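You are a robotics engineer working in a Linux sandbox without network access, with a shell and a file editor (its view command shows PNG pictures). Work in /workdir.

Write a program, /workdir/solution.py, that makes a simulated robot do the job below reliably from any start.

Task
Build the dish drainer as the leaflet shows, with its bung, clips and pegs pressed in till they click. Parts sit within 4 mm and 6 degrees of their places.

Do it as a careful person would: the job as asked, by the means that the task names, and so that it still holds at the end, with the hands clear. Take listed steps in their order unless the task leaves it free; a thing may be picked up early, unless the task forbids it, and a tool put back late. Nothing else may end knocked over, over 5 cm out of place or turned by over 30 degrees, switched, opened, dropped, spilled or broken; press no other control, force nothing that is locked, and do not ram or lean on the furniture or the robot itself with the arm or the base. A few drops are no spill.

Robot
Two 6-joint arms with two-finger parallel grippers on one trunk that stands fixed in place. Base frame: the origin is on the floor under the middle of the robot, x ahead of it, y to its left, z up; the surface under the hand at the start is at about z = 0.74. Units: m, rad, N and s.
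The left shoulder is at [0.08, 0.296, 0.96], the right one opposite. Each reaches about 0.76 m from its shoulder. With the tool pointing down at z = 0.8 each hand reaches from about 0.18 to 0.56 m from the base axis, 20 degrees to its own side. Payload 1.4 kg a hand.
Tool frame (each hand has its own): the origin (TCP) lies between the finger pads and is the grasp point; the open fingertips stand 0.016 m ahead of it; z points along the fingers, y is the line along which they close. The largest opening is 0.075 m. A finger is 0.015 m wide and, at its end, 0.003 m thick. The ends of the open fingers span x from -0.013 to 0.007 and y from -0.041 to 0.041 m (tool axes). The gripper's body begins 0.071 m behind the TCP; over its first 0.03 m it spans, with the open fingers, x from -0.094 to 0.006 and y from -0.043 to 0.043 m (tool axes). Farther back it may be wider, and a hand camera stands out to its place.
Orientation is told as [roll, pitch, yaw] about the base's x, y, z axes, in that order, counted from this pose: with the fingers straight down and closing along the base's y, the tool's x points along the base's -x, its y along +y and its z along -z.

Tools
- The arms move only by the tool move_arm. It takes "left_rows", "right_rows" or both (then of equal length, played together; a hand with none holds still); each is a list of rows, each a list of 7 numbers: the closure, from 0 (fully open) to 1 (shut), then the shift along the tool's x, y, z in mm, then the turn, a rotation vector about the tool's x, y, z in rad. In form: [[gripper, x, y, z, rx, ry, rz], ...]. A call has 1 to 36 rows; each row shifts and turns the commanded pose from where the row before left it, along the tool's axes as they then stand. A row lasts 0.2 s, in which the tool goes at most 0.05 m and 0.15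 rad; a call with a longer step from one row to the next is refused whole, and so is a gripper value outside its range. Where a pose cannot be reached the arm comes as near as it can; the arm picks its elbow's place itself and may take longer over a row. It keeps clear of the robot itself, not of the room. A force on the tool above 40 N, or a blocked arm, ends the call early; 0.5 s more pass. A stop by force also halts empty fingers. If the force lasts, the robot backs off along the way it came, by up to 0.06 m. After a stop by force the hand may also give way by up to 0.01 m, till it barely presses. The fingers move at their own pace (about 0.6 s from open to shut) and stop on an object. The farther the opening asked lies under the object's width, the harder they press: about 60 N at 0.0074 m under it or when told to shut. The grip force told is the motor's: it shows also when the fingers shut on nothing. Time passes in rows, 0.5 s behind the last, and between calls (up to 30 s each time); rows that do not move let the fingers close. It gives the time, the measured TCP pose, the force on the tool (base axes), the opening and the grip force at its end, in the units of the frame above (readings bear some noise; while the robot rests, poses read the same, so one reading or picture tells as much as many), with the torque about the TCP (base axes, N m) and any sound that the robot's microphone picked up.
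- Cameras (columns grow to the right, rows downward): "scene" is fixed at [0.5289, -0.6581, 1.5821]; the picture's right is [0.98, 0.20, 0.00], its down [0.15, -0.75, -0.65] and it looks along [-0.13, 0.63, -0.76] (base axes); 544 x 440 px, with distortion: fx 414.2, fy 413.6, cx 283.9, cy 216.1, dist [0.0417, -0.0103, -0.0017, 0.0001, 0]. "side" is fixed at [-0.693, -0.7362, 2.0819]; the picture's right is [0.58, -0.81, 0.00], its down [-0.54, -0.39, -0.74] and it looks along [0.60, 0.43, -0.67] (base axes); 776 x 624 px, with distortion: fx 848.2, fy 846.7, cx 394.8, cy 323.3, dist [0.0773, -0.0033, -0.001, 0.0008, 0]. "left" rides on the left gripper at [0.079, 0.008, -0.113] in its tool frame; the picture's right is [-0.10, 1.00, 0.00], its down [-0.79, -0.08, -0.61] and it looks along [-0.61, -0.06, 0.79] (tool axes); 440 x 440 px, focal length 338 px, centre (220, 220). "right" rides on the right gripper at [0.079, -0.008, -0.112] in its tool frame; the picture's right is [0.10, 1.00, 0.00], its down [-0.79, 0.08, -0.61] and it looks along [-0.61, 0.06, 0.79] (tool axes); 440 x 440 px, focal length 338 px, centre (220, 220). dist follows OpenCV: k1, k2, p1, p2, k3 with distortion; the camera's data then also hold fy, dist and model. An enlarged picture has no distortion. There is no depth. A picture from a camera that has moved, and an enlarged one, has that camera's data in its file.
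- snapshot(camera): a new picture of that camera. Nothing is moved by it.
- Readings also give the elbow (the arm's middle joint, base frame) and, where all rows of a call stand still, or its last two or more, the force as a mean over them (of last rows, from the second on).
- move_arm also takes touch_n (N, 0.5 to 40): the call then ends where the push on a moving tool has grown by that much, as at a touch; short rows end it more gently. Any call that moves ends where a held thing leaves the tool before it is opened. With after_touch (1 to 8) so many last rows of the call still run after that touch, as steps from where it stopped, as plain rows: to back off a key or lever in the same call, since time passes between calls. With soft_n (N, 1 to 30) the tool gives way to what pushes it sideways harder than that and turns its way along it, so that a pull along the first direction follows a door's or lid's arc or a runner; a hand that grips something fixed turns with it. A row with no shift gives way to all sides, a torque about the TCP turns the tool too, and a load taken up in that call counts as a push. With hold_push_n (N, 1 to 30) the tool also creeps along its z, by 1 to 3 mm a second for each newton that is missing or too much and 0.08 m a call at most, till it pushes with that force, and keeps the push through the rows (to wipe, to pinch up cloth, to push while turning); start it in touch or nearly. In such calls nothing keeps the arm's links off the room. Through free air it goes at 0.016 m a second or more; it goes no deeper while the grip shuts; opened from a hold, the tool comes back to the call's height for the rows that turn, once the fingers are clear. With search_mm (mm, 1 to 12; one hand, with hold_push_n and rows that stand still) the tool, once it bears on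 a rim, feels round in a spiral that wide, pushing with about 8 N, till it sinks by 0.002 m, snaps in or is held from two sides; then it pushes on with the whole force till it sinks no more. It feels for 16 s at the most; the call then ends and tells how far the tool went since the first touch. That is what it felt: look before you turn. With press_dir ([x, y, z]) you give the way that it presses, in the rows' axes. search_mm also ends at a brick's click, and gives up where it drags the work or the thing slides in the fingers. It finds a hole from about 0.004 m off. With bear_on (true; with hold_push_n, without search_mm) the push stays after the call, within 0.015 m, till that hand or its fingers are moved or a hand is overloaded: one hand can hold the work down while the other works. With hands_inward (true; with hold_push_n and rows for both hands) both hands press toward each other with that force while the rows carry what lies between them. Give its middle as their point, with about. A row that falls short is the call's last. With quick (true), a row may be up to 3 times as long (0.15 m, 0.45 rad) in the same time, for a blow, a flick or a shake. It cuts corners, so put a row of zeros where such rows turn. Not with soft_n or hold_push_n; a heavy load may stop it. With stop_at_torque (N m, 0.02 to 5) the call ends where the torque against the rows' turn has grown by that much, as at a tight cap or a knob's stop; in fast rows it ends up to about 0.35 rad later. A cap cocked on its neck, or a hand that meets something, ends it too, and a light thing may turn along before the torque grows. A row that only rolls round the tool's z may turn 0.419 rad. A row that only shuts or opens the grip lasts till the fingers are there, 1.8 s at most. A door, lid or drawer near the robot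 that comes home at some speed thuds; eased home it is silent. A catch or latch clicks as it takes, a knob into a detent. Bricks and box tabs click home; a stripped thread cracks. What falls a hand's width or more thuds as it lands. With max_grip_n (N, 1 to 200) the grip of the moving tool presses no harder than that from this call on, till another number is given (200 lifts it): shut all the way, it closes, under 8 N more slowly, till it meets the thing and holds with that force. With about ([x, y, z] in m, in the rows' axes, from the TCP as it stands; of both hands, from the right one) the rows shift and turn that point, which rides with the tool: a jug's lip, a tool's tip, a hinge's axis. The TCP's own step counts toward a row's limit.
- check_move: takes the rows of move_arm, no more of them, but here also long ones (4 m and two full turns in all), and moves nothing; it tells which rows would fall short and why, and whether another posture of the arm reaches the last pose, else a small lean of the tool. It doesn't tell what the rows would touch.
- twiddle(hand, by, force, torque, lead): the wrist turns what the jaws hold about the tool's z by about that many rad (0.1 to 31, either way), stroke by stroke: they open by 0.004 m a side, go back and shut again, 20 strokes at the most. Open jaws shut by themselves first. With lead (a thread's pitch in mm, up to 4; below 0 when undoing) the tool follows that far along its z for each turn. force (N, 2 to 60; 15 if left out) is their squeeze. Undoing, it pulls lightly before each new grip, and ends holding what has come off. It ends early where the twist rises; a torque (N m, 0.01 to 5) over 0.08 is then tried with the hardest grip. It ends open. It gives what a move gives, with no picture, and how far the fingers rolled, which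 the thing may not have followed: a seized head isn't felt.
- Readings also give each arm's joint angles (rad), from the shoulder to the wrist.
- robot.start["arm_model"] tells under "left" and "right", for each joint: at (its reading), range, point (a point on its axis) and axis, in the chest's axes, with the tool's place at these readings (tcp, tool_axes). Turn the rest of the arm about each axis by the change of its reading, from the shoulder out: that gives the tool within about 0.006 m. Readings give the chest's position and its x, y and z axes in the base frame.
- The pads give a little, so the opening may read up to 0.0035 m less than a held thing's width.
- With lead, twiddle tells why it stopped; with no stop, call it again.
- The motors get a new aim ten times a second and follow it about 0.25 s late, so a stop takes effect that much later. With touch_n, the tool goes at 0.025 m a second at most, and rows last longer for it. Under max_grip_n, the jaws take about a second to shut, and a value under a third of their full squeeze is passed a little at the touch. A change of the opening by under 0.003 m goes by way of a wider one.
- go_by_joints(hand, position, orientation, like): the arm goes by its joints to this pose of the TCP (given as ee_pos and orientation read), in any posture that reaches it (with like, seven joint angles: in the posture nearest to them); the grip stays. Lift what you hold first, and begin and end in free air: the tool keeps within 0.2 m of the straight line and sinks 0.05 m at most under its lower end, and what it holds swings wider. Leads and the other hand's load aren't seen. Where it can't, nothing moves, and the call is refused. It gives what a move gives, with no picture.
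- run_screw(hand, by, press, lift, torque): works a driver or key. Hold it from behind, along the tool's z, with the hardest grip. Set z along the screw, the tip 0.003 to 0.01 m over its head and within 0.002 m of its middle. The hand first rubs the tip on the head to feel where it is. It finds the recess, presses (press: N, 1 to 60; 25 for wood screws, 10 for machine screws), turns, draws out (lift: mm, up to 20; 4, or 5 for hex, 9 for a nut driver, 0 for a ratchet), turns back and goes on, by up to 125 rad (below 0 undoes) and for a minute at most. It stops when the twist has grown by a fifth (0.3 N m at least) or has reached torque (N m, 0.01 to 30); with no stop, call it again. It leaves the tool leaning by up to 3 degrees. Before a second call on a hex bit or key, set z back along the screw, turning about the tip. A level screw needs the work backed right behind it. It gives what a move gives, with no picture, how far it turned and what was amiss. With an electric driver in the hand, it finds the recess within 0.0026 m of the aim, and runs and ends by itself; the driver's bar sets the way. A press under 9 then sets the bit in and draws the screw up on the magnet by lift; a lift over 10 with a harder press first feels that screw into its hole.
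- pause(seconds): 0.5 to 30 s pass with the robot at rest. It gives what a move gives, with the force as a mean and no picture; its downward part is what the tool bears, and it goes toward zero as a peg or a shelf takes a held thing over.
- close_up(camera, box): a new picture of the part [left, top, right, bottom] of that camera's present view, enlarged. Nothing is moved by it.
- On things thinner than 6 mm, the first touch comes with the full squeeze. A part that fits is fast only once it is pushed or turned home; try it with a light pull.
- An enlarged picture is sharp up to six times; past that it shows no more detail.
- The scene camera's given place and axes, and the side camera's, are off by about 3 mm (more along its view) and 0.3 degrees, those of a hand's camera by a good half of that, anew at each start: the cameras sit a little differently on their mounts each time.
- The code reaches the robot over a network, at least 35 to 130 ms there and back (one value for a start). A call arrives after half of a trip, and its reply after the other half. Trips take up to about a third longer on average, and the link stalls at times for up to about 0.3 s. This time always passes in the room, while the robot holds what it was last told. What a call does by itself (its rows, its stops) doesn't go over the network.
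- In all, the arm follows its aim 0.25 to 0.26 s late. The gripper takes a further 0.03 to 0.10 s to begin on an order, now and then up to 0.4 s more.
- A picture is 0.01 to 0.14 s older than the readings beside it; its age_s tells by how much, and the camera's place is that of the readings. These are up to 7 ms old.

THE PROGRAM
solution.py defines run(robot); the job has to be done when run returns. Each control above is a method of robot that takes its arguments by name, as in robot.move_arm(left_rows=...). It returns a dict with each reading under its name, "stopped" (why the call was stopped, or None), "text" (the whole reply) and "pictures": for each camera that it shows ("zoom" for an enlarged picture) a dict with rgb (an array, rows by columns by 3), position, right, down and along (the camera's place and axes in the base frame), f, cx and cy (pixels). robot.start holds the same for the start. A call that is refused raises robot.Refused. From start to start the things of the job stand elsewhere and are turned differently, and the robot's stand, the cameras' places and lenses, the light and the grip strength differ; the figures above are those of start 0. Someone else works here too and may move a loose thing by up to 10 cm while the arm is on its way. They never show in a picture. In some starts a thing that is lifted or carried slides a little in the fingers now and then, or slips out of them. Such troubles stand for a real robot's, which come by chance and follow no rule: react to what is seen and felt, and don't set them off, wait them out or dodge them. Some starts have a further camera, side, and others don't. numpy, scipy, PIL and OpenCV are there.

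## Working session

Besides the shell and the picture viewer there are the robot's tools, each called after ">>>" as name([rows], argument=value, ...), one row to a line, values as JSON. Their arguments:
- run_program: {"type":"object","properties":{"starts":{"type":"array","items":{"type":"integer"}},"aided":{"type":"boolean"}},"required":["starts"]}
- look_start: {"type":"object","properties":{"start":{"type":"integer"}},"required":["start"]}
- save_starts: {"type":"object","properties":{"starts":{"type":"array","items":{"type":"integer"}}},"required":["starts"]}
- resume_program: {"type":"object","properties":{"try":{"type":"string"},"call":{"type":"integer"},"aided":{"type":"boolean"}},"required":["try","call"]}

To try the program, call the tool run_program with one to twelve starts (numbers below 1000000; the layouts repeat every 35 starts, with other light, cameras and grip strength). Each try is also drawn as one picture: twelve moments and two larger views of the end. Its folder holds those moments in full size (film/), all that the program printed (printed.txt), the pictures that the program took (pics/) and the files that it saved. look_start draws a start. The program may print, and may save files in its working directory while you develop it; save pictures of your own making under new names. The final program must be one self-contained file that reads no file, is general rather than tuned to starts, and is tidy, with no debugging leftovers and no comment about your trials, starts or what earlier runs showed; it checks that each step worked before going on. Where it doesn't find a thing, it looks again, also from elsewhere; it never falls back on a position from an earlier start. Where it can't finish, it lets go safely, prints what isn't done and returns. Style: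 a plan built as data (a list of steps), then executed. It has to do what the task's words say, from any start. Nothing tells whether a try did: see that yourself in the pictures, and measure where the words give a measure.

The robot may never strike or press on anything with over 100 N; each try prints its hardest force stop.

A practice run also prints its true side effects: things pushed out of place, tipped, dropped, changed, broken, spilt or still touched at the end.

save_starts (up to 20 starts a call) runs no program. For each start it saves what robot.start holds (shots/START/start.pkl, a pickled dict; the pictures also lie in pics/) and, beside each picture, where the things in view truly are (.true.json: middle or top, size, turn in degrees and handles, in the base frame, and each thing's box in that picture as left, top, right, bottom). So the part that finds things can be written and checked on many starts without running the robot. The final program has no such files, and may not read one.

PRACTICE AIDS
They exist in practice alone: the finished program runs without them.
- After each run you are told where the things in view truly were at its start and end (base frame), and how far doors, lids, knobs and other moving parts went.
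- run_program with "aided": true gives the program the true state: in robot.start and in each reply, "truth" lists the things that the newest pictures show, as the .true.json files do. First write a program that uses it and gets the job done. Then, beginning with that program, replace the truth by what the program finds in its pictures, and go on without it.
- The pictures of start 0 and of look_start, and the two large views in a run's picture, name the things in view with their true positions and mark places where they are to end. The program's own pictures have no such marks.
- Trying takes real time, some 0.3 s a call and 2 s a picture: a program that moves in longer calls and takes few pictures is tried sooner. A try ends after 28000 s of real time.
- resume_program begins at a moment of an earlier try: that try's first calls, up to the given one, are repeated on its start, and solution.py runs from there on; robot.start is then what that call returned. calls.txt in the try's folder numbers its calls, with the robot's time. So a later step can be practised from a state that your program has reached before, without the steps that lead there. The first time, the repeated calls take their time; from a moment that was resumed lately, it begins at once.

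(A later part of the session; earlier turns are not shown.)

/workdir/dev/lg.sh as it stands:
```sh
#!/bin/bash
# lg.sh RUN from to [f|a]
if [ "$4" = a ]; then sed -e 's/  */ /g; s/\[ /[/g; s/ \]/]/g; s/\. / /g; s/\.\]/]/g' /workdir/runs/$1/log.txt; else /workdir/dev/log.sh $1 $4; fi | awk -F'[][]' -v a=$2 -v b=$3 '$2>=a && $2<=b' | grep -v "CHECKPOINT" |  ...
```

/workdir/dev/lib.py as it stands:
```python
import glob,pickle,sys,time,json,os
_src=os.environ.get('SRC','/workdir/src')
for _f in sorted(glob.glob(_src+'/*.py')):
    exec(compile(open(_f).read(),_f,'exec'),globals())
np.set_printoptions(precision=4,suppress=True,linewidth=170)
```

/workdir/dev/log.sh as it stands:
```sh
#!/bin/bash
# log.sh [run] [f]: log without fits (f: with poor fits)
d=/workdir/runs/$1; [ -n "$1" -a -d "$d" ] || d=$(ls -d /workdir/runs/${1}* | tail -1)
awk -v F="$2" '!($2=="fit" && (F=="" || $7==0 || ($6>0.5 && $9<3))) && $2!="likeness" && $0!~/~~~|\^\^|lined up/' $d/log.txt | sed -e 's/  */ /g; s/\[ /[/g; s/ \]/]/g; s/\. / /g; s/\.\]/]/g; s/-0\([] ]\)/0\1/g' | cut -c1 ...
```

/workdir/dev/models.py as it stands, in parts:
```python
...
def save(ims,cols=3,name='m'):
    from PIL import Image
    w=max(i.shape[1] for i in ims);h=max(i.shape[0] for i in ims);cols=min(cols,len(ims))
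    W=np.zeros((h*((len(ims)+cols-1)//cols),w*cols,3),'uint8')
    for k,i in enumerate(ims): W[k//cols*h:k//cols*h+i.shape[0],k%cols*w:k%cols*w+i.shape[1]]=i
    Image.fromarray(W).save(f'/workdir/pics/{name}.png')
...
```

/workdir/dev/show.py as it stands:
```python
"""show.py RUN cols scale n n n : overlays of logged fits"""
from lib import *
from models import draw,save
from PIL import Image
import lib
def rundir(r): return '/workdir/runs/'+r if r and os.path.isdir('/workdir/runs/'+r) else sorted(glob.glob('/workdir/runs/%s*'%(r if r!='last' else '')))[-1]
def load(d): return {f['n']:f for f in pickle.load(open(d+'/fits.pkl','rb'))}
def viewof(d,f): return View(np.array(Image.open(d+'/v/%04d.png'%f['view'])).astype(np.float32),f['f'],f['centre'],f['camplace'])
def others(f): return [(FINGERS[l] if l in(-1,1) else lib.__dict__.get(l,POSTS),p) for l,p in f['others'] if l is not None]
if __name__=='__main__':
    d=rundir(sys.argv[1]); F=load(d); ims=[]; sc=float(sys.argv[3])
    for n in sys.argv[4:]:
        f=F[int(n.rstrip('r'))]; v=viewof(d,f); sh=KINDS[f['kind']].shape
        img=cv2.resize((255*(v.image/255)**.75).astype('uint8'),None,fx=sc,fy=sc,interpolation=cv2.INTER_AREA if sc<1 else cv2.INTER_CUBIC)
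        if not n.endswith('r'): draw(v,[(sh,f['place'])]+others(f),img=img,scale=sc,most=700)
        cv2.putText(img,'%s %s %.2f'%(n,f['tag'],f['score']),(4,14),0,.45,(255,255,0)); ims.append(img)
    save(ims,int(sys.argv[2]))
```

```bash
cd /workdir; bash dev/lg.sh 042_start60 345 530 | cut -c1-140 | grep -v "likeness\|CHECKP" | head -110
```

```text
[345] line up [0.6 0.1 21.5] [0 0 0.1]
[347] down [-0.8 -0.6 -0.6] [-0.1 0.1 0]
[350] home? True 1.0 0.0 [-0.3 -0.9 0] [0 0 0]
[354] left True 0.9 0.1 [-0.3 -0.8 0] [0.1 0 0]
[354] ===== long_clip0 left cost 2.1 [0 0 17] lean 20 
[358] TROUBLE the long clip is not where it was
[364] confirm long_clip0 True merit 1.28 [233 253 749] up [0 0 -1] h 0
[364] missing ['leaflet0']
[364] ===== long_clip0 left cost 6.8 [-42 0 7] lean 14 handover
[370] at grip [0.8 -0.7 -0.5] [0.2 0.3 -0.1] short 0.0
[371] closed gap 13.8 59.8 [0.3 -5.2 -0.9] [1 0.1 0]
[374] in hand [-0.3 -0.4 1.4] [-2.6 -3.3 4.2] gap 13.8
[377] in hand [-0.4 -0.3 1.7] [-2.4 -3.9 3.5] gap 13.8
[383] at grip [0.9 0.8 3.2] [-0.2 -0.3 -0.3] short 0.0
[385] at grip [-0.2 -0.5 1.1] [0.1 -0.5 -0.2] short 0.0
[386] closed gap 13.3 60.4 [-0.2 -0.2 1.3] [0.3 -0.4 0]
[389] in hand [0.8 0.2 -2.3] [0.1 0.8 0.2] gap 13.3
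[396] line up [9.5 1.4 45.2] [-11.5 -3.7 0.5]
[399] line up [8.3 3.1 44.8] [-11.2 -3.1 0.1]
[402] line up [9.2 4 43.8] [-10.8 -3.9 -0.1]
[405] line up [10.3 2.6 14.8] [-11.8 -16.9 1.5]
[407] rest [12.8 2.9 21.3] [-12.8 -4.7 0.6]
[408] drawn [12.7 -1.2 22.3] [-12.8 -4.3 0.2]
[409] righted [-3.1 6.4 21.2] [1.2 0 1]
[411] upright [-5.4 12.8 23.7] [0.8 -1.8 -0.7]
[411] [-5.4 11.4 23.7] [2.5 -1.8 -0.7]
[413] upright [-8.3 12.1 25.9] [-0.3 0.6 -0.5]
[413] [-8.3 10.4 25.9] [1.9 0.6 -0.5]
[415] upright [-9.1 11.5 26.3] [-0.5 0.8 -0.1]
[415] [-9.1 9.8 26.3] [1.7 0.8 -0.1]
[417] down [-8.3 10.7 24.4] [-0.1 1.2 -0.1]
[420] in hand [-6 0.2 -3] [0 44.1 -0.5] gap 13.5
[424] line up [3.9 12 11.7] [16.3 -0.3 0.7]
[426] line up [4.1 11.7 11.4] [15.9 -0.4 0.4]
[428] line up [4 11.7 11] [15.7 -0.6 0]
[430] line up [3.8 10.6 11.2] [14.8 -0.5 0]
[432] rest [4.5 9.5 9.9] [14.7 -0.8 -0.1]
[433] drawn [5.2 12.9 10] [15.1 -1 -0.3]
[434] righted [3.5 3.4 8.2] [1.5 -0.7 -1.3]
[437] upright [4.2 -3.7 8.9] [-3 -0.5 -0.8]
[437] [4.2 -5.2 8.9] [-0.5 -0.5 -0.8]
[439] upright [4.4 -3.7 8.7] [-2.9 -0.6 -0.8]
[439] [4.4 -5.2 8.7] [-0.4 -0.6 -0.8]
[441] upright [4.3 -3.7 8.4] [-2.7 -0.8 -0.8]
[441] [4.3 -5.2 8.4] [-0.3 -0.8 -0.8]
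[443] down [4.3 -0.6 6.2] [-3.1 -0.9 -0.4]
[444] push 8 [4.6 -1 4.7] [-3.4 -1.2 -0.3]
[445] push 12 [5.4 -1.1 3.3] [-3.6 -1.6 -0.1]
[446] push 16 [5.8 -1.7 2.3] [-3.8 -1.7 0]
[447] push 21 [6.2 -2.9 -0.2] [-4.3 -1.9 0]
[448] >> ['stopped in row 3 (right hand): the arm was blocked (hand on something outside); the commanded pose is now the measured one']
[449] push 27 [2.7 -3 8.2] [-4.9 -1.7 -0.4]
[452] in hand [-6.5 0.3 -3.7] [0.4 44.7 -0.6] gap 13.5
[456] line up [1.5 2.7 11.1] [13.2 0 1]
[458] line up [2.3 2.8 10.5] [12.8 -0.3 0.7]
[460] line up [2.1 2.8 10.6] [12.6 -0.2 0.3]
[462] line up [1.9 2.8 10.8] [12.9 -0.1 0.3]
[464] rest [3.1 2.5 8.8] [12.4 -0.8 0]
[465] drawn [3.3 12.3 9] [13.9 -1.2 -0.2]
[466] righted [1.9 2.6 8.6] [0.6 -0.6 -1.5]
[469] upright [3.5 -7.2 8.2] [-2.8 -1 -0.7]
[469] [3.5 -7.3 8.2] [-1.8 -1 -0.7]
[471] upright [3.3 -7.3 8.4] [-2.8 -1 -0.6]
[471] [3.3 -7.2 8.4] [-1.8 -1 -0.6]
[473] upright [3.5 -5.4 8.2] [-0.6 -0.6 0]
[473] [3.5 -4.5 8.2] [-0.8 -0.6 0]
[475] down [4.8 -2.5 5] [-0.5 -1.8 0]
[476] push 8 [5.7 -2.6 3.8] [-0.9 -1.9 0]
[477] push 12 [6.4 -4 2.9] [-1.1 -1.9 0]
[478] push 16 [6.6 -3.6 1.9] [-1 -2.1 -0.1]
[479] push 21 [6.6 -4.6 -0.3] [-1.5 -2.4 -0.1]
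[480] push 27 [4.6 -5.9 -6] [-2.1 -2.1 0.1]
[481] >> ['stopped in row 1 (right hand): the arm was blocked (hand on something outside); the commanded pose is now the measured one']
[484] in hand [-6.6 0.4 -3.8] [0.5 44.6 -0.6] gap 13.5
[488] line up [-1.7 2 13.1] [13.2 1.3 0.7]
[490] line up [-0.7 2.6 11.4] [13.1 0.3 0.2]
[492] line up [-0.6 2.1 11.1] [12.6 0.3 -0.1]
[494] line up [-0.8 1.7 11.1] [12.6 0.4 -0.1]
[496] rest [0.2 1.2 9.1] [12.2 -0.3 -0.1]
[497] drawn [0.5 11.2 9.2] [13.5 -0.5 -0.2]
[498] righted [-0.6 2.7 9.3] [0.1 -0.4 -1.5]
[501] upright [1.4 -7.9 8.5] [-2.9 -0.8 -0.1]
[501] [1.4 -7.6 8.5] [-1.7 -0.8 -0.1]
[503] upright [1.3 -7.1 8.6] [-1.9 -0.7 0.1]
[503] [1.3 -6.2 8.6] [-1 -0.7 0.1]
[505] upright [0.6 -4.4 9.6] [-1.5 0.1 0.1]
[505] [0.6 -3.6 9.6] [-0.7 0.1 0.1]
[507] down [3.4 -2.3 5.2] [-1.5 -1.4 0.1]
[508] push 8 [5.1 -4.2 3.4] [-2.4 -2 0.2]
[509] push 12 [6.6 -5.2 0.9] [-3.1 -3.1 0.5]
[510] push 16 [6.9 -5.5 0.1] [-3.2 -3.1 0.5]
[511] push 21 [7.6 -6 -1.2] [-3.6 -3.2 0.5]
[514] in hand [-6.4 0.4 -3.8] [0.7 44.1 -0.6] gap 13.5
[514] TROUBLE the long clip does not go in
[518] line up [-10.2 -10.4 -2.5] [-2 1.8 -0.4]
[520] line up [-8.6 -6.5 0.5] [-1.5 1.8 -0.2]
[522] line up [-6.4 -5 1.7] [-1.3 1 -0.2]
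[524] line up [-3.6 -4.1 2.6] [-0.6 0.6 -0.2]
[526] down [1.3 -3.1 -7.4] [-0.6 -0.6 0]
[528] home? True 3.8 -6.0 [-0.9 -3.6 -6.1] [-0.9 -0.1 0.1]
```

```bash
cd /workdir; bash dev/lg.sh 042_start65 605 645 a | cut -c1-140 | grep -v likeness | head -40; bash dev/lg.sh 042_start60 358 377 a | cut -c1-140; cd dev; python show.py 042_start38 3 1.1 916 917 919; cp ../pics/m.png /tmp/m1.png; ls ../runs/042_start65/film
```

```text
[606] fit 692 right peg0 0.63 426 sur 0.6 e0.60 [-0.3 -0.2 0.2] [-0.2 0.1 0]
[606] in hand [-0.3 0 -0.1] [-0.1 0 0] gap 10.7
[608] fit 693 right tray0 0.72 463 sur 0.8 e0.41 [-0.3 0.5 -0.5] [-0 -0 0.1]
[608] fit 694 right peg0 0.60 335 sur 0.4 e0.60 [0.1 0 0.2] [0 -0.2 -0]
[609] fit 695 scene tray0 0.72 483 sur 0.3 e0.42 [-0 -0 -0] [0 0 0]
[609] fit 696 scene peg0 0.69 192 sur 0.8 e0.40 [0.3 -0.1 -0.6] [-0 0.1 0]
[611] fit 697 right tray0 0.71 455 sur 0.6 e0.41 [0.5 -0.3 -0.3] [-0 -0 -0.1]
[611] fit 698 right peg0 0.63 334 sur 0.4 e0.55 [-0.1 0 0.1] [-0 0 -0]
[611] line up [-0.1 -0 18.9] [0.3 0 0.2]
[613] down [-1 0.2 5] [0 -0.1 0]
[614] >> ['heard: snap']
[614] push 8 [-0.9 -0.2 0.2] [-0.2 0.2 -0.1]
[618] fit 699 right tray0 0.71 500 sur 0.7 e0.41 [1.2 -0.5 0.4] [0 -0.1 -0.1]
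[618] fit 700 right peg0 0.61 397 sur 1.7 e0.49 [-0 0.1 0.7] [-0.1 0.3 -0]
[619] fit 701 scene tray0 0.70 463 sur 0.2 e0.41 [-0 0 0] [-0 0 -0]
[619] fit 702 scene peg0 0.71 230 sur 1.5 e0.42 [-0.2 0.1 0.3] [0 -0.2 -0]
[619] left True 0.2 0.7 [-0.2 0.1 0.6] [-0 -0 0]
[619] ===== pot0 right cost 4.5 [0 0 70] lean 10 relay
[622] fit 703 right pot0 0.71 500 sur 1.3 e0.61 [-1.6 -3 0.6] [-0.2 0.2 -0.1]
[625] fit 704 right pot0 0.63 500 sur 0.6 e0.57 [0.5 -0.6 0.2] [-0.1 -0 0.1]
[625] at grip [-0.9 1.1 -0.5] [0.1 -0.2 -0.3] short 0.0
[626] closed gap 45.3 51.6 [-1.2 0.6 -1.1] [0 -0.2 -0.3]
[628] fit 705 right pot0 0.67 500 sur 0.5 e0.62 [-0.3 -0 0.1] [-0.1 0.1 -0.1]
[628] in hand [1.1 -0.1 1.2] [-0.1 0.1 -0.1] gap 45.3
[629] >> ['stopped in row 17 (right hand): the held thing left the tool; the commanded pose is now the measured one']
[630] TROUBLE the right arm was stopped on its way
[632] fit 706 scene tray0 0.69 500 sur 1.2 e0.60 [0.1 -0.1 -0] [0 0 0]
[633] fit 707 scene holder0 0.30 500 sur 1.7 e0.30 [-0.1 0.2 0] [0.1 0 0.1]
[633] fit 708 scene holder0 0.67 500 sur 1.1 e0.43 [-2.6 1.9 -0.1] [-0 -0 -0.8]
[634] fit 709 scene cradle0 0.50 500 sur 0.8 e0.49 [0 0.1 0] [-0 0 0]
[634] fit 710 scene cradle0 0.54 500 sur 2.6 e0.55 [0.3 -0.1 -0.4] [-0 -0.1 0.2]
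[636] fit 711 scene pot0 0.30 500 sur 3.4 e0.34 [0.6 -1.4 13] [-0.2 2.8 2.5]
[636] confirm pot0 False merit 0.00 [315 -294 783] up [0 0 1] h 7
[637] fit 712 scene pot0 0.35 500 sur 5.2 e0.16 [-9.3 -4.4 13.1] [-0.7 9.7 -21.2]
[637] confirm pot0 False merit 0.00 [310 -294 783] up [0 0 1] h 7
[638] fit 713 scene pot0 0.27 500 sur 5.7 e0.19 [3 -4.9 10.8] [-5.4 1.3 26.8]
[638] confirm pot0 False merit 0.00 [315 -294 783] up [0 0 1] h 7
[639] fit 714 scene pot0 0.05 500 sur 1.1 e0.04 [-1.5 0.6 -0.9] [2.2 2.8 -3.3]
[639] confirm pot0 False merit 0.00 [310 -294 783] up [0 0 1] h 7
[639] sweep gain 41.6 of 71.6
[358] fit 355 left long_clip0 0.06 500 sur 1.9 e0.00 [-0.8 -4.4 1] [-0.3 0.1 0.3]
[358] fit 356 left long_clip0 0.40 497 sur 4.3 e0.00 [-0.9 -19.3 0.4] [1 1.3 3.2]
[358] TROUBLE the long clip is not where it was
[360] fit 357 scene tray0 0.81 500 sur 0.5 e0.74 [0 -0 -0] [0 0 0]
[361] fit 358 scene holder0 0.74 500 sur 1.4 e0.55 [-0.2 0.2 -0.2] [0 -0.1 0]
[362] fit 359 scene cradle0 0.56 500 sur 1.0 e0.46 [0.1 -0.1 0.1] [0 -0 -0]
[364] fit 360 scene long_clip0 0.49 500 sur 0.8 e0.47 [-0.5 0.7 -1] [1.5 -0.5 -1.9]
[364] likeness 0.66
[364] confirm long_clip0 True merit 1.28 [233 253 749] up [-0 0 -1] h 0
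[364] missing ['leaflet0']
[364] ===== long_clip0 left cost 6.8 [-42 0 7] lean 14 handover
[367] fit 361 left long_clip0 0.62 500 sur 2.8 e0.05 [-0.3 -6.2 -2] [1.3 0.1 -0.2]
[370] fit 362 left long_clip0 0.63 500 sur 2.0 e0.10 [0.8 -2 -1.5] [-0.4 0.6 0]
[370] at grip [0.8 -0.7 -0.5] [0.2 0.3 -0.1] short 0.0
[371] closed gap 13.8 59.8 [0.3 -5.2 -0.9] [1 0.1 -0]
[373] fit 363 left long_clip0 0.70 500 sur 1.9 e0.04 [-0.3 -3.3 -3.2] [1.4 3.3 -4.8]
[374] fit 364 scene long_clip0 0.56 500 sur 2.0 e0.25 [5.7 0.3 -1.2] [0.4 -3.2 -0]
[374] in hand [-0.3 -0.4 1.4] [-2.6 -3.3 4.2] gap 13.8
[377] fit 365 left long_clip0 0.72 500 sur 2.1 e0.04 [-0 0.5 -0.8] [-0 0.7 0.7]
[377] in hand [-0.4 -0.3 1.7] [-2.4 -3.9 3.5] gap 13.8
00_0s.png
01_47s.png
02_100s.png
03_159s.png
04_251s.png
05_400s.png
06_626s.png
07_773s.png
08_961s.png
09_1183s.png
10_1460s.png
11_1738s.png
```

View /tmp/m1.png

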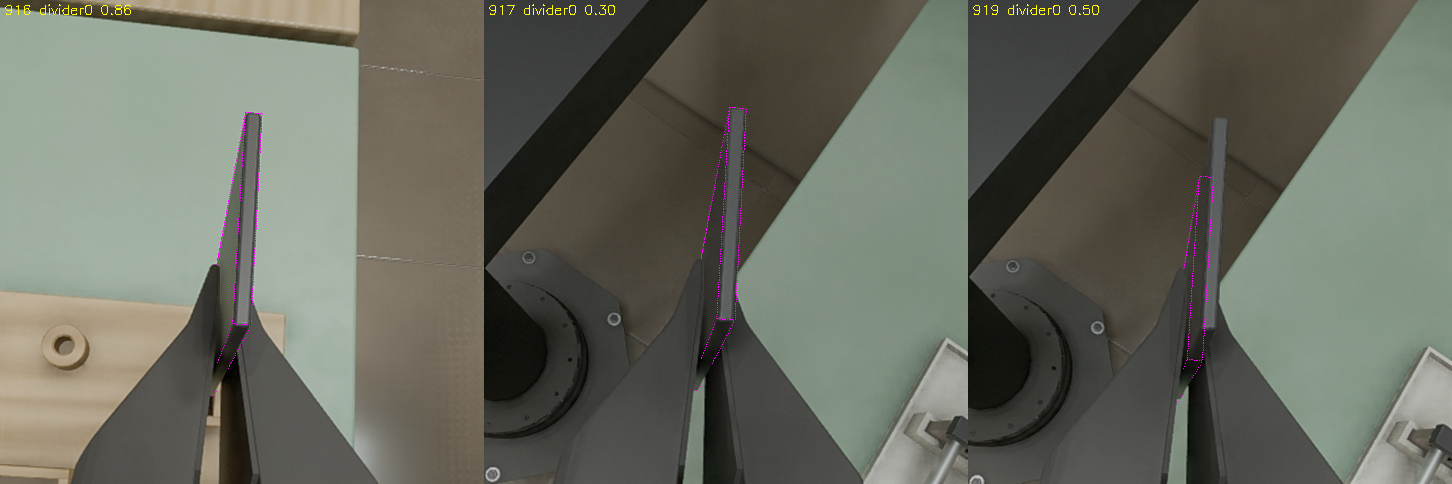

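```bash
cd /workdir/dev; grep -a "fit.*pot0" ../runs/042_start65/log.txt | awk '$3>711' | sort -k6 -n -r | head -5; grep -a "confirm pot0 True" -B2 ../runs/042_start65/log.txt | cut -c1-120;  python show.py 042_start65 3 1 711r 706r 705; cp ../pics/m.png /tmp/m1.png; python show.py 042_start60 3 1 360 360r 361; python - <<'E'
from PIL import Image
a,b=Image.open('/tmp/m1.png'),Image.open('/workdir/pics/m.png'); M=Image.new('RGB',(max(a.width,b.width),a.height+b.height)); M.paste(a,(0,0)); M.paste(b,(0,a.height)); M.save('/workdir/pics/m.png')
E
```

```text
[885]   fit 829 right pot0 0.46 245 sur 5.7 e0.40 [-12.1  -4.1  -8.9] [4.  6.9 6.4]
[1078]   fit 927 right pot0 0.44 223 sur 2.1 e0.23 [-2.4  0.6 -3.5] [5.6 4.7 3.7]
[925]   fit 856 right pot0 0.43 500 sur 3.3 e0.00 [ -1.8  14.4 -11.3] [ 9.3  1.8 -3.5]
[767]   fit 777 right pot0 0.43 500 sur 2.9 e0.15 [ 10.6   1.4 -23.1] [5.4 4.7 3.6]
[832]   fit 809 right pot0 0.41 500 sur 7.3 e0.42 [-12.1   8.1   2.2] [ 3.2 10.8 33.5]
[50]   fit 41 scene pot0 0.79 500 sur 0.8 e0.68 [-2.3 -0.3  0.8] [ 0.1 -0.  -3.4]
[50]      likeness 0.30
[50]      confirm pot0 True merit 1.62 [ 320. -359.  782.] up [0. 0. 1.] h 0
--
[885]   fit 829 right pot0 0.46 245 sur 5.7 e0.40 [-12.1  -4.1  -8.9] [4.  6.9 6.4]
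[885]      likeness 0.40
[885]      confirm pot0 True merit 1.06 [ 300. -310.  783.] up [0. 0. 1.] h 7
```

View /workdir/pics/m.png

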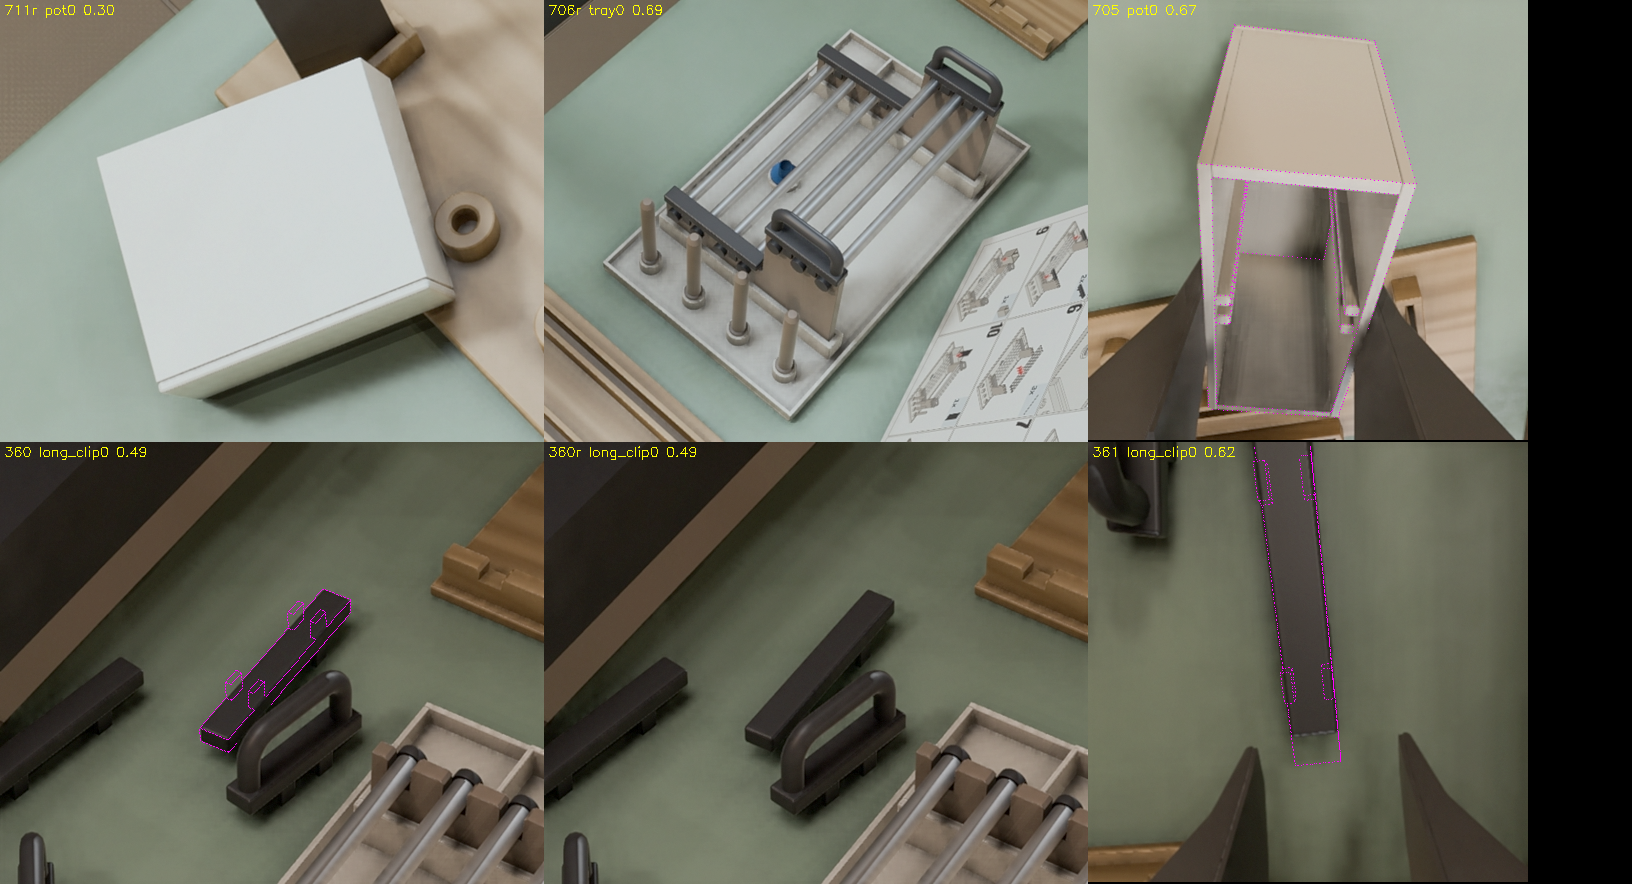

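```bash
cd /workdir; for a in "39 425 482" "92 470 529"; do set -- $a; echo == $1; bash dev/lg.sh 042_start$1 $2 $3 | cut -c1-110 | grep -v "likeness\|CHECKP" | head -48; done
```

```text
== 39
[426] line up [0 0.2 20.5] [-0.4 -0.3 -0.1]
[428] down [-0.3 -2.1 4.8] [-0.5 -0.1 0.3]
[431] in hand [0.2 0 1.1] [0 1.8 0] gap 9.0
[436] line up [0.4 1.8 22.2] [-3.1 0 0.1]
[438] rest [-0.9 0.9 8] [-2.5 0.3 -0.1]
[439] drawn [-2.1 -9.1 6.9] [-3.7 0.6 -0.8]
[440] righted [-1.5 -8.8 2.5] [-1.6 0.7 -0.4]
[441] down [-0.4 -3.7 0.8] [-0.6 0 -0.1]
[444] home? True 3.7 3.3 [-0.4 -3.6 1.8] [-0.7 -0.3 -0.2]
[446] in hand [0.1 0 1] [0 3.9 0.1] gap 9.0
[451] line up [1.1 3.5 22.2] [-2.7 0.2 0]
[454] line up [0.2 0.9 22.6] [-2.9 -0.2 0.1]
[456] rest [-0.6 1.3 9.2] [-2.3 0.2 -0.2]
[457] drawn [-1.7 -9 6.4] [-3.9 0.6 -0.8]
[458] righted [-1.4 -8.5 2.2] [-1.9 0.5 -0.5]
[459] down [-0.3 -4.2 1] [-0.9 0.2 0]
[462] home? True 4.2 3.5 [-0.5 -4.2 1.5] [-1 0 -0.2]
[464] in hand [0.4 0 1.1] [0 4.8 0.1] gap 9.0
[469] line up [-0.1 3.4 22.7] [-2.4 0.2 0.1]
[472] line up [0.8 1.9 24] [-2.8 -0.1 -0.1]
[474] rest [-1 -0.2 7.9] [-2.5 0.3 -0.3]
[475] drawn [-1.1 -9.7 6] [-3.9 0.7 -0.6]
[476] righted [-1.3 -9.3 1.7] [-1.6 0.6 -0.5]
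[477] down [-0.4 -3.9 0.5] [-0.8 0.1 -0.1]
[480] home? True 4.0 4.0 [-0.4 -3.9 1.1] [-1.4 -0.1 -0.3]
[482] in hand [0.2 0 1.2] [0 5.9 0.1] gap 9.0
[482] TROUBLE the rod does not go in
== 92
[471] line up [0.4 -0.9 19.7] [0 0 0.2]
[473] down [1 -0.1 1.2] [0 -0.1 -0.1]
[476] home? True 1.2 3.4 [1.2 0.1 2.2] [-0.6 -0.2 0]
[478] in hand [1.9 0.1 -1.6] [0 -9.2 0.6] gap 8.8
[483] line up [-2.1 4.5 19.8] [-2.4 0.5 -0.1]
[486] line up [-1.2 2.3 21.8] [-2.3 0.2 -0.3]
[488] rest [-0.6 1.2 8] [-2.3 0.6 0.3]
[489] drawn [-7.9 -17.2 13.9] [-6.2 1.4 -0.6]
[490] righted [-8 -16.9 10.2] [-3.7 1.3 -0.5]
[491] down [-5.2 -11.9 5.1] [-2.8 0.7 -0.2]
[494] in hand [2.7 0.1 -2] [0 -10.4 0.5] gap 8.8
[499] line up [1.1 3.1 22.8] [-2.3 0 -0.1]
[502] line up [-1.2 2.3 22.5] [-2.6 -0.1 -0.1]
[505] line up [-0.1 1.7 22.6] [-2.6 0.1 0]
[507] rest [-2 0.3 9.3] [-2.5 0.6 0]
[508] drawn [-6.5 -17.9 14.5] [-6.2 1.1 -0.5]
[509] righted [-8.3 -17.8 11.9] [-3.7 1.3 -0.5]
[510] down [-5.6 -12.5 5] [-2.9 1.1 -0.3]
[513] in hand [3.3 0.1 -2.1] [0 -11.7 0.5] gap 8.8
[518] line up [-1 3.6 23.5] [-2.6 0.2 0.1]
[521] line up [-0.4 2.2 23.6] [-3 0.1 -0.1]
[523] rest [-2.3 -0.3 10.3] [-2.9 0.4 0.1]
[524] drawn [-7.5 -18.6 15.1] [-6.3 1.6 -0.5]
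[525] righted [-7.9 -18.3 11.9] [-4.2 1.5 -0.5]
[526] down [-7.1 -14.9 6.8] [-3.6 1 -0.4]
[529] in hand [3.5 0.1 -1.7] [0 -13.5 0.5] gap 8.8
[529] TROUBLE the rod does not go in
```

```bash
cd /workdir; for a in "39 415 432" "39 483 530" "92 460 473" "75 470 528" "99 560 614"; do set -- $a; echo == $1; bash dev/lg.sh 042_start$1 $2 $3 | cut -c1-110 | grep -v "likeness\|CHECKP\|at grip\|closed" | head -24; done; grep -a "^\[44[34]\].*fit" runs/042_start39/log.txt | cut -c1-60;  grep -a "^\[47[56]\].*fit" runs/042_start92/log.txt | cut -c1-60
```

```text
== 39
[416] in hand [-0.3 0 0.7] [0 -0.1 0] gap 9.0
[423] line up [-0.7 0.7 21.6] [-0.5 0 0.3]
[426] line up [0 0.2 20.5] [-0.4 -0.3 -0.1]
[428] down [-0.3 -2.1 4.8] [-0.5 -0.1 0.3]
[431] in hand [0.2 0 1.1] [0 1.8 0] gap 9.0
== 39
[489] line up [1.4 0.4 20.4] [0.2 -0.1 -0.2]
[492] line up [-0.2 -0.4 20.4] [-0.2 0.3 -0.1]
[494] down [-0.8 2.1 2.1] [0.1 0.1 0]
[497] home? True 0.9 2.9 [-0.3 0.7 1.9] [0.5 0.1 -0.1]
[501] left True 0.8 1.5 [-0.3 0.5 1] [0.2 0 -0.1]
[505] missing ['leaflet0']
[520] ===== rod6 left cost 1.5 [0 0 1] lean 30 
[529] in hand [1.8 0 0.1] [0 -0.2 -0.1] gap 8.5
== 92
[465] line up [0.9 0.4 23.1] [-0.4 -0.1 0]
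[468] line up [1.1 0 21.4] [-0.4 -0.2 0.2]
[471] line up [0.4 -0.9 19.7] [0 0 0.2]
[473] down [1 -0.1 1.2] [0 -0.1 -0.1]
== 75
[473] line up [0 0.9 18] [0.3 0.5 0]
[476] line up [0.2 0.4 19.7] [-0.2 0.2 -0.1]
[478] down [0.1 0.6 3.8] [0 0.4 -0.1]
[481] in hand [2.1 -0.1 -0.2] [0 0.6 0] gap 8.7
[486] line up [0.5 2.1 24.3] [-2.8 0.1 -0.1]
[488] rest [-1.9 1.6 8.9] [-2.1 0.9 0]
[489] drawn [-3.4 -8.6 10.9] [-4.2 0.9 -0.5]
[490] righted [-2.9 -10.1 7.5] [-1.9 0.7 -0.6]
[491] down [-1.6 -4 3.3] [-0.3 0.4 -0.2]
[494] home? True 6.0 5.7 [-0.7 -5.7 4.5] [0.6 0.3 -0.6]
[496] in hand [1.6 -0.1 -0.2] [0 1.9 0] gap 8.7
[501] line up [-1.9 2.3 23.2] [-2.3 0.3 0.2]
[504] line up [1.2 0.9 22.9] [-2.5 0 0.1]
[506] rest [-0.6 2.1 9] [-2.3 0.4 0.3]
[507] drawn [-2.1 -7.2 11] [-3.7 0.7 -0.4]
[508] righted [-2.4 -8.4 8.6] [-1.8 0.3 -0.3]
[509] down [-1 -3.9 4.3] [-0.5 0.3 -0.3]
[512] in hand [1.2 -0.1 0.2] [0 2.6 0] gap 8.7
[517] line up [0.8 3.3 22.8] [-2.1 0.1 0.2]
[520] line up [1.2 1.5 23.5] [-2.4 -0.2 -0.2]
[522] rest [-1.4 3.2 9.6] [-2.1 0.4 0.1]
[523] drawn [-2.4 -4.4 10.5] [-3.8 0.5 -0.4]
[524] righted [-3 -8.8 8.1] [-1.9 0.6 -0.5]
[525] down [-1.1 -3.4 3.7] [-0.6 0.3 -0.2]
== 99
[561] home? True 1.2 3.8 [-0.5 -0.6 2.2] [0.8 -0.1 0.3]
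[563] in hand [-6.1 -0.1 8.8] [0 -0.4 -0.2] gap 8.9
[568] line up [-0.3 -2.3 23.1] [2.2 -0.1 0]
[570] rest [-1.3 -2.4 8.7] [2.7 0.2 0]
[571] drawn [-0.9 8.2 7.7] [3.8 0.7 0.8]
[572] righted [-0.7 7.6 2.7] [1.3 1 0.5]
[573] down [-1.6 3.1 1.5] [0.8 0.5 0.1]
[576] home? True 2.9 5.1 [-0.8 2.5 2.7] [1.2 0.2 0.3]
[578] in hand [-5.5 -0.1 9.2] [0 -1.1 -0.2] gap 8.9
[583] line up [1.2 -0.5 23.8] [2.4 0 0.2]
[586] line up [1 -1.3 24.9] [2.7 -0.1 0]
[588] rest [-1.3 -3.7 4.4] [2.1 0.5 0.1]
[589] drawn [-0.6 7 5.1] [3.2 0.8 0.9]
[590] righted [-0.7 6.7 2.9] [1.8 0.6 0.6]
[591] down [-1.6 3.2 1.2] [1.1 0.1 0.2]
[594] home? True 3.1 5.1 [-0.9 2.9 2.9] [1.1 0 0.1]
[596] in hand [-5.8 -0.1 9.8] [0 -1.3 -0.2] gap 8.9
[601] line up [0.7 0.9 24.8] [1.9 -0.1 0.1]
[604] line up [-0.9 -1.8 21.1] [2.3 -0.2 -0.2]
[606] rest [-1.4 -1.9 5.2] [2.5 0.5 0.2]
[607] drawn [-0.6 6.8 6.5] [3.6 0.7 0.9]
[608] righted [-0.7 6.6 3.3] [1.8 0.5 0.7]
[609] down [-1 4 2.3] [1.1 0.4 0.3]
[612] home? True 3.4 5.6 [-1 3 3.1] [1.3 0.1 0.3]
[443]   fit 474 left tray0 0.71 70 sur 0.5 e0.42 [ 0.5  0.4 
[443]   fit 475 left side1 0.00 0 sur 0.0 e0.00 [0. 0. 0.] [
[443]   fit 476 left side0 0.00 0 sur 0.0 e0.00 [0. 0. 0.] [
[443]   fit 477 left rod5 0.68 256 sur 0.2 e0.30 [ 0.   0.  
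[444]   fit 478 scene tray0 0.73 400 sur 0.3 e0.65 [-0. -0. 
[444]   fit 479 scene side1 0.00 0 sur 0.0 e0.00 [0. 0. 0.] 
[444]   fit 480 scene side0 0.66 376 sur 1.7 e0.36 [-0. -0. 
[444]   fit 481 scene rod5 0.77 179 sur 0.7 e0.49 [ 0.3 -0.4
[475]   fit 519 left cradle0 0.58 500 sur 1.2 e0.30 [ 0.6 -0
[475]   fit 520 left rod6 0.93 40 sur 0.4 e0.56 [-0.   0.   
[476]   fit 521 scene cradle0 0.56 247 sur 0.7 e0.29 [0.1 0.
[476]   fit 522 scene rod6 0.00 0 sur 0.0 e0.00 [0. 0. 0.] [
```

```bash
cd /workdir; for a in "49 790 865" "99 925 988" "38 60 107"; do set -- $a; echo == $1; bash dev/lg.sh 042_start$1 $2 $3 | cut -c1-90 | grep -v "likeness\|CHECKP\|at grip\|closed" | head -34; done
```

```text
== 49
[791] line up [3.6 11.7 83.6] [12.2 -11.7 0.2]
[794] line up [1.9 -0.1 91.4] [11.7 -12.2 0.2]
[797] line up [0.6 2.7 88.4] [12.4 -11.9 0.2]
[800] line up [2.1 0.6 92.7] [11.7 -12.2 0.2]
[802] rest [1.6 -1.7 83.2] [11.5 -12.1 0]
[803] drawn [1.3 -6.2 83.7] [11.1 -12.7 -0.7]
[804] righted [1.8 -8.4 78.9] [-1.5 -1 -0.6]
[805] eased [3.3 -8.2 79.1] [-1.6 -0.4 -0.3]
[805] down [3.3 -8.2 79.1] [-1.6 -0.4 -0.3]
[808] in hand [-6.4 -0.1 2.6] [0.1 0.1 0.1] gap 2.1
[813] line up [2.3 4.5 91] [12.1 -12 -0.1]
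[816] line up [1.6 1 90.7] [11.9 -12.1 0.2]
[818] rest [0.7 -2.5 83.1] [11.1 -11.9 0]
[819] drawn [-0.1 -7.7 83.2] [10.8 -12.4 -0.7]
[820] righted [0.4 -7.9 78.4] [-1.2 -0.4 -0.7]
[821] eased [1.2 -8 78.5] [-1.5 -0.2 -0.6]
[821] down [1.2 -8 78.5] [-1.5 -0.2 -0.6]
[824] in hand [-6.4 -0.1 2.6] [0.1 -0.4 0.1] gap 2.1
[829] line up [1.7 3.7 89.6] [11.8 -11.8 0.1]
[832] line up [0.2 -0.5 89.3] [11.7 -11.9 -0.1]
[835] line up [2.8 1.4 92.3] [12.1 -12.5 -0.2]
[838] line up [2 1.3 91.3] [12 -12.2 -0.1]
[840] rest [1.8 -1.6 83.2] [11.3 -12.2 0]
[841] drawn [0.8 -5.8 83.4] [11 -12.5 -0.4]
[842] righted [1.3 -7.2 79] [-1.2 -0.5 -0.5]
[843] eased [1.8 -5.3 79.1] [-1.2 -0.5 -0.5]
[843] down [1.8 -5.3 79.1] [-1.2 -0.5 -0.5]
[846] in hand [-5.9 -0.1 2.2] [0.1 -0.4 0.1] gap 2.1
[851] line up [0.4 2.8 89.7] [11.8 -11.7 0.2]
[854] line up [1.5 2.6 91] [12.2 -11.9 0.2]
[857] line up [2.3 1.5 90.7] [11.7 -12.2 0.2]
[859] rest [1 -2.3 83.2] [11.3 -12.2 -0.1]
[860] drawn [0.6 -6.9 83.6] [11 -12.6 -0.5]
[861] righted [0.6 -8.4 78.4] [-1.1 -0.8 -0.8]
== 99
[927] in hand [-1.7 0 0.4] [-0.1 -0.4 0.1] gap 2.0
[934] line up [-0.2 1.1 50.1] [0.1 0.2 -0.2]
[937] down [-0.1 -0.1 5.2] [-0.2 0.6 0.5]
[940] in hand [-1.8 0.2 0.6] [0.1 -1.5 0] gap 2.0
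[945] line up [1.5 2.3 53.2] [12.5 -12 0.2]
[948] line up [0.6 0.5 54] [11.9 -11.9 -0.2]
[950] rest [-4 5 35.9] [13.1 -10.7 0]
[951] drawn [-5.2 2.6 35.3] [13 -10.9 -0.3]
[952] righted [-8.1 2.9 25] [2 1.3 -0.9]
[953] eased [-7.2 4.4 24.5] [2 1.3 -0.9]
[954] down [-3.9 3.1 4.9] [0.8 0.9 0]
[957] in hand [-1.4 0.2 0.5] [0 -3.7 0] gap 2.0
[962] line up [1.8 1.2 52.5] [12.1 -12.1 0.2]
[964] rest [-4.8 5.5 34.8] [13.2 -10.7 -0.2]
[965] drawn [-5.7 3.7 36.1] [13.2 -10.9 -0.1]
[966] righted [-7.9 2.4 25.3] [1.5 1.2 -1.3]
[967] eased [-6.4 3.9 24.9] [1.7 1 -1.1]
[968] down [-4.1 3.6 4.6] [0.6 1.2 0.1]
[971] in hand [-1.3 0.2 0.1] [0 -4.7 0.1] gap 2.0
[976] line up [2.5 2.4 54.7] [12.2 -12.2 0.2]
[979] line up [1.1 0.9 52.8] [11.8 -11.9 0.1]
[981] rest [-3.6 5.8 35.8] [13.3 -10.9 0]
[982] drawn [-5.5 4 35.9] [13.3 -11 -0.3]
[983] righted [-8 2.5 25.4] [1.8 1 -1.3]
[984] eased [-7.7 4 22.9] [1.7 1.2 -1.1]
[985] down [-4.2 4 4.9] [0.6 1.2 0.2]
[988] in hand [-1.2 0.2 -0.2] [0 -5.2 0.1] gap 2.0
[988] TROUBLE the divider does not go in
== 38
[60] confirm rod6 False merit 0.00 [294 -38 745] up [0 0 1] h 0
[61] confirm rod6 False merit 0.00 [294 -106 745] up [0 0 1] h 0
[63] confirm rod6 True merit 2.03 [376 374 745] up [0 0 1] h 0
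[63] missing []
[63] ===== side1 right cost 5.1 [30 0 94] lean 60 relay
[73] in hand [2 0 -1.5] [0 -0.5 0] gap 7.4
[78] line up [-1.5 -0.4 6.1] [0.2 0.2 -0.3]
[80] down [0.3 -0.2 3.6] [0 0.1 -0.3]
[83] in hand [2 0 -1.1] [0.1 -1 0] gap 7.4
[86] line up [-0.1 -0.8 6.6] [-0.3 -0.2 -0.1]
[88] down [-0.5 0.1 3.7] [-0.1 0.1 -0.1]
[91] in hand [2.1 0 -1] [0.1 -1 -0.1] gap 7.4
[94] line up [0 1.1 5.8] [0.2 0.1 -0.1]
[96] down [1.7 -0.2 4.3] [-0.3 -0.5 -0.2]
[99] in hand [2.2 0 -1.1] [0.1 -1.3 -0.1] gap 7.4
[102] line up [-1 1.2 6.7] [0 0.2 -0.2]
[104] down [1.4 0.2 3.6] [-0.1 -0.3 0]
[107] in hand [2.2 0 -1.2] [0.2 -1.5 -0.2] gap 7.4
[107] TROUBLE the side does not go in
```

```bash
cd /workdir; bash dev/lg.sh 042_start35 305 412 | cut -c1-90 | grep -v "likeness\|CHECKP\|at grip\|closed" | grep -v "^\[[0-9]*\] \[" | head -60;  bash dev/lg.sh 042_start75 990 1010 | cut -c1-100
```

```text
[305] drawn [-0.8 -6.4 8.3] [-13.4 0 -0.1]
[306] righted [0.2 -5.2 3.9] [-1 0.5 -0.1]
[308] upright [0.2 -0.4 3.3] [-2.2 0.7 0]
[310] upright [0.7 -0.5 3.4] [-1.7 0.4 0]
[312] upright [0.8 -0.6 3.6] [-2 0.1 0]
[314] >> ['heard: snap']
[314] down [0.6 0.1 1] [-2 -0.1 -0.1]
[319] left True 0.2 0.9 [0.2 0.1 0.9] [0 0.1 0]
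[319] ===== long_clip0 left cost 3.3 [-20 0 18] lean 0 
[329] in hand [-0.1 0 1.9] [0 0.2 0.1] gap 13.8
[334] line up [-0.2 -1.2 16.6] [11.8 0.2 0.3]
[336] rest [0.4 -2.7 9.2] [11.8 0 0.2]
[337] drawn [0 5.4 8.4] [13.1 -0.2 0.1]
[338] righted [-1.6 5 7.6] [1 0.5 0]
[340] upright [1.3 0 5.4] [-0.1 0 -0.1]
[342] upright [1.2 0.2 5.3] [-0.2 0.1 -0.1]
[344] upright [0.1 0.6 4.2] [0.1 0.2 0.2]
[345] down [0.2 0.8 0.6] [0.1 0 0.2]
[346] push 8 [0.5 0.8 0.1] [0.1 -0.2 0.1]
[347] push 12 [0.6 1 -0.6] [0.1 -0.2 0.1]
[348] >> ['heard: snap']
[348] push 16 [0.4 1.3 -1.7] [0.3 0 0]
[349] >> ['heard: pop']
[351] in hand [-0.4 -0.1 2.9] [-0.1 -0.4 0.1] gap 13.8
[355] line up [-0.8 0.2 15.6] [12.1 0.2 0.3]
[357] line up [0.4 -1.6 16.5] [12 -0.1 0.2]
[359] rest [-0.1 -2.3 8.3] [11.9 -0.1 0.1]
[360] drawn [-0.4 5.3 8.1] [13.3 -0.1 0]
[361] righted [-1.9 5 6.6] [1.1 0.4 0]
[363] upright [0.4 -0.1 5.6] [1.1 0.2 -0.2]
[364] down [0.6 0 1] [1 0 0]
[365] push 8 [0.6 0.6 0] [1.2 0.1 -0.1]
[366] push 12 [0.8 0.6 -0.7] [1.2 0 0]
[367] >> ['heard: snap']
[367] push 16 [0.8 0.4 -1.6] [1.3 0 0]
[368] >> ['heard: pop']
[370] in hand [-0.4 -0.1 2.9] [-0.2 -0.5 0.1] gap 13.8
[374] line up [0.6 0 17.2] [12 0.3 0.1]
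[376] line up [0.5 -1.2 15.7] [11.8 0 -0.2]
[378] rest [0.2 -1.9 8.2] [12.3 0 -0.1]
[379] drawn [-0.4 5.7 8.4] [13.6 0 0]
[380] righted [-2.1 5.2 6.7] [1 0.6 0.2]
[382] upright [0.7 0 6.1] [1.8 0.1 0]
[383] down [1.6 0.1 1.1] [1.7 -0.1 0.2]
[384] push 8 [1.3 0.3 0.3] [1.8 -0.1 0.2]
[385] push 12 [1.4 0.6 -0.8] [1.9 -0.1 0]
[386] >> ['heard: snap']
[386] push 16 [0.7 0 -1.6] [2.1 -0.1 -0.1]
[387] >> ['heard: pop']
[389] in hand [-0.5 -0.1 3] [-0.2 -0.6 0.1] gap 13.8
[393] line up [0.6 -0.4 15.8] [12.1 0.1 0.1]
[395] line up [-0.8 -0.7 16.6] [11.9 0 0.1]
[397] rest [0.4 -2.6 8.4] [12.1 0 0.1]
[398] drawn [0.1 5.3 8.7] [13.4 0 0.1]
[399] righted [-0.9 4.7 9.4] [1.2 0.5 -0.4]
[401] upright [0 0.1 5.4] [2.5 0.3 0.1]
[402] down [0.7 -0.8 1] [2.5 0 0]
[403] push 8 [0.9 -0.3 0.2] [2.7 0 0]
[404] push 12 [0.9 0 -0.4] [2.7 -0.1 0]
[405] push 16 [0.5 0 -1.6] [2.9 0 0.1]
[992] line up [-0.9 2 22] [-2.7 0.2 0]
[994] rest [-1.4 -0.9 5.9] [-2.7 0.5 0]
[995] drawn [0.6 -13.3 5.2] [-3.6 0.5 -1.1]
[996] righted [1.1 -13.7 3.8] [-2.2 0.2 -0.9]
[997] down [1 -9.8 1.2] [-1.2 0 -0.5]
[1000] home? True 8.6 6.2 [0.6 -8.5 2.6] [-1.8 -0.4 0]
[1002] in hand [-6.5 0 -2] [0 36.5 0.1] gap 8.8
[1005] >> ['stopped in row 18 (left hand): touch']
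```

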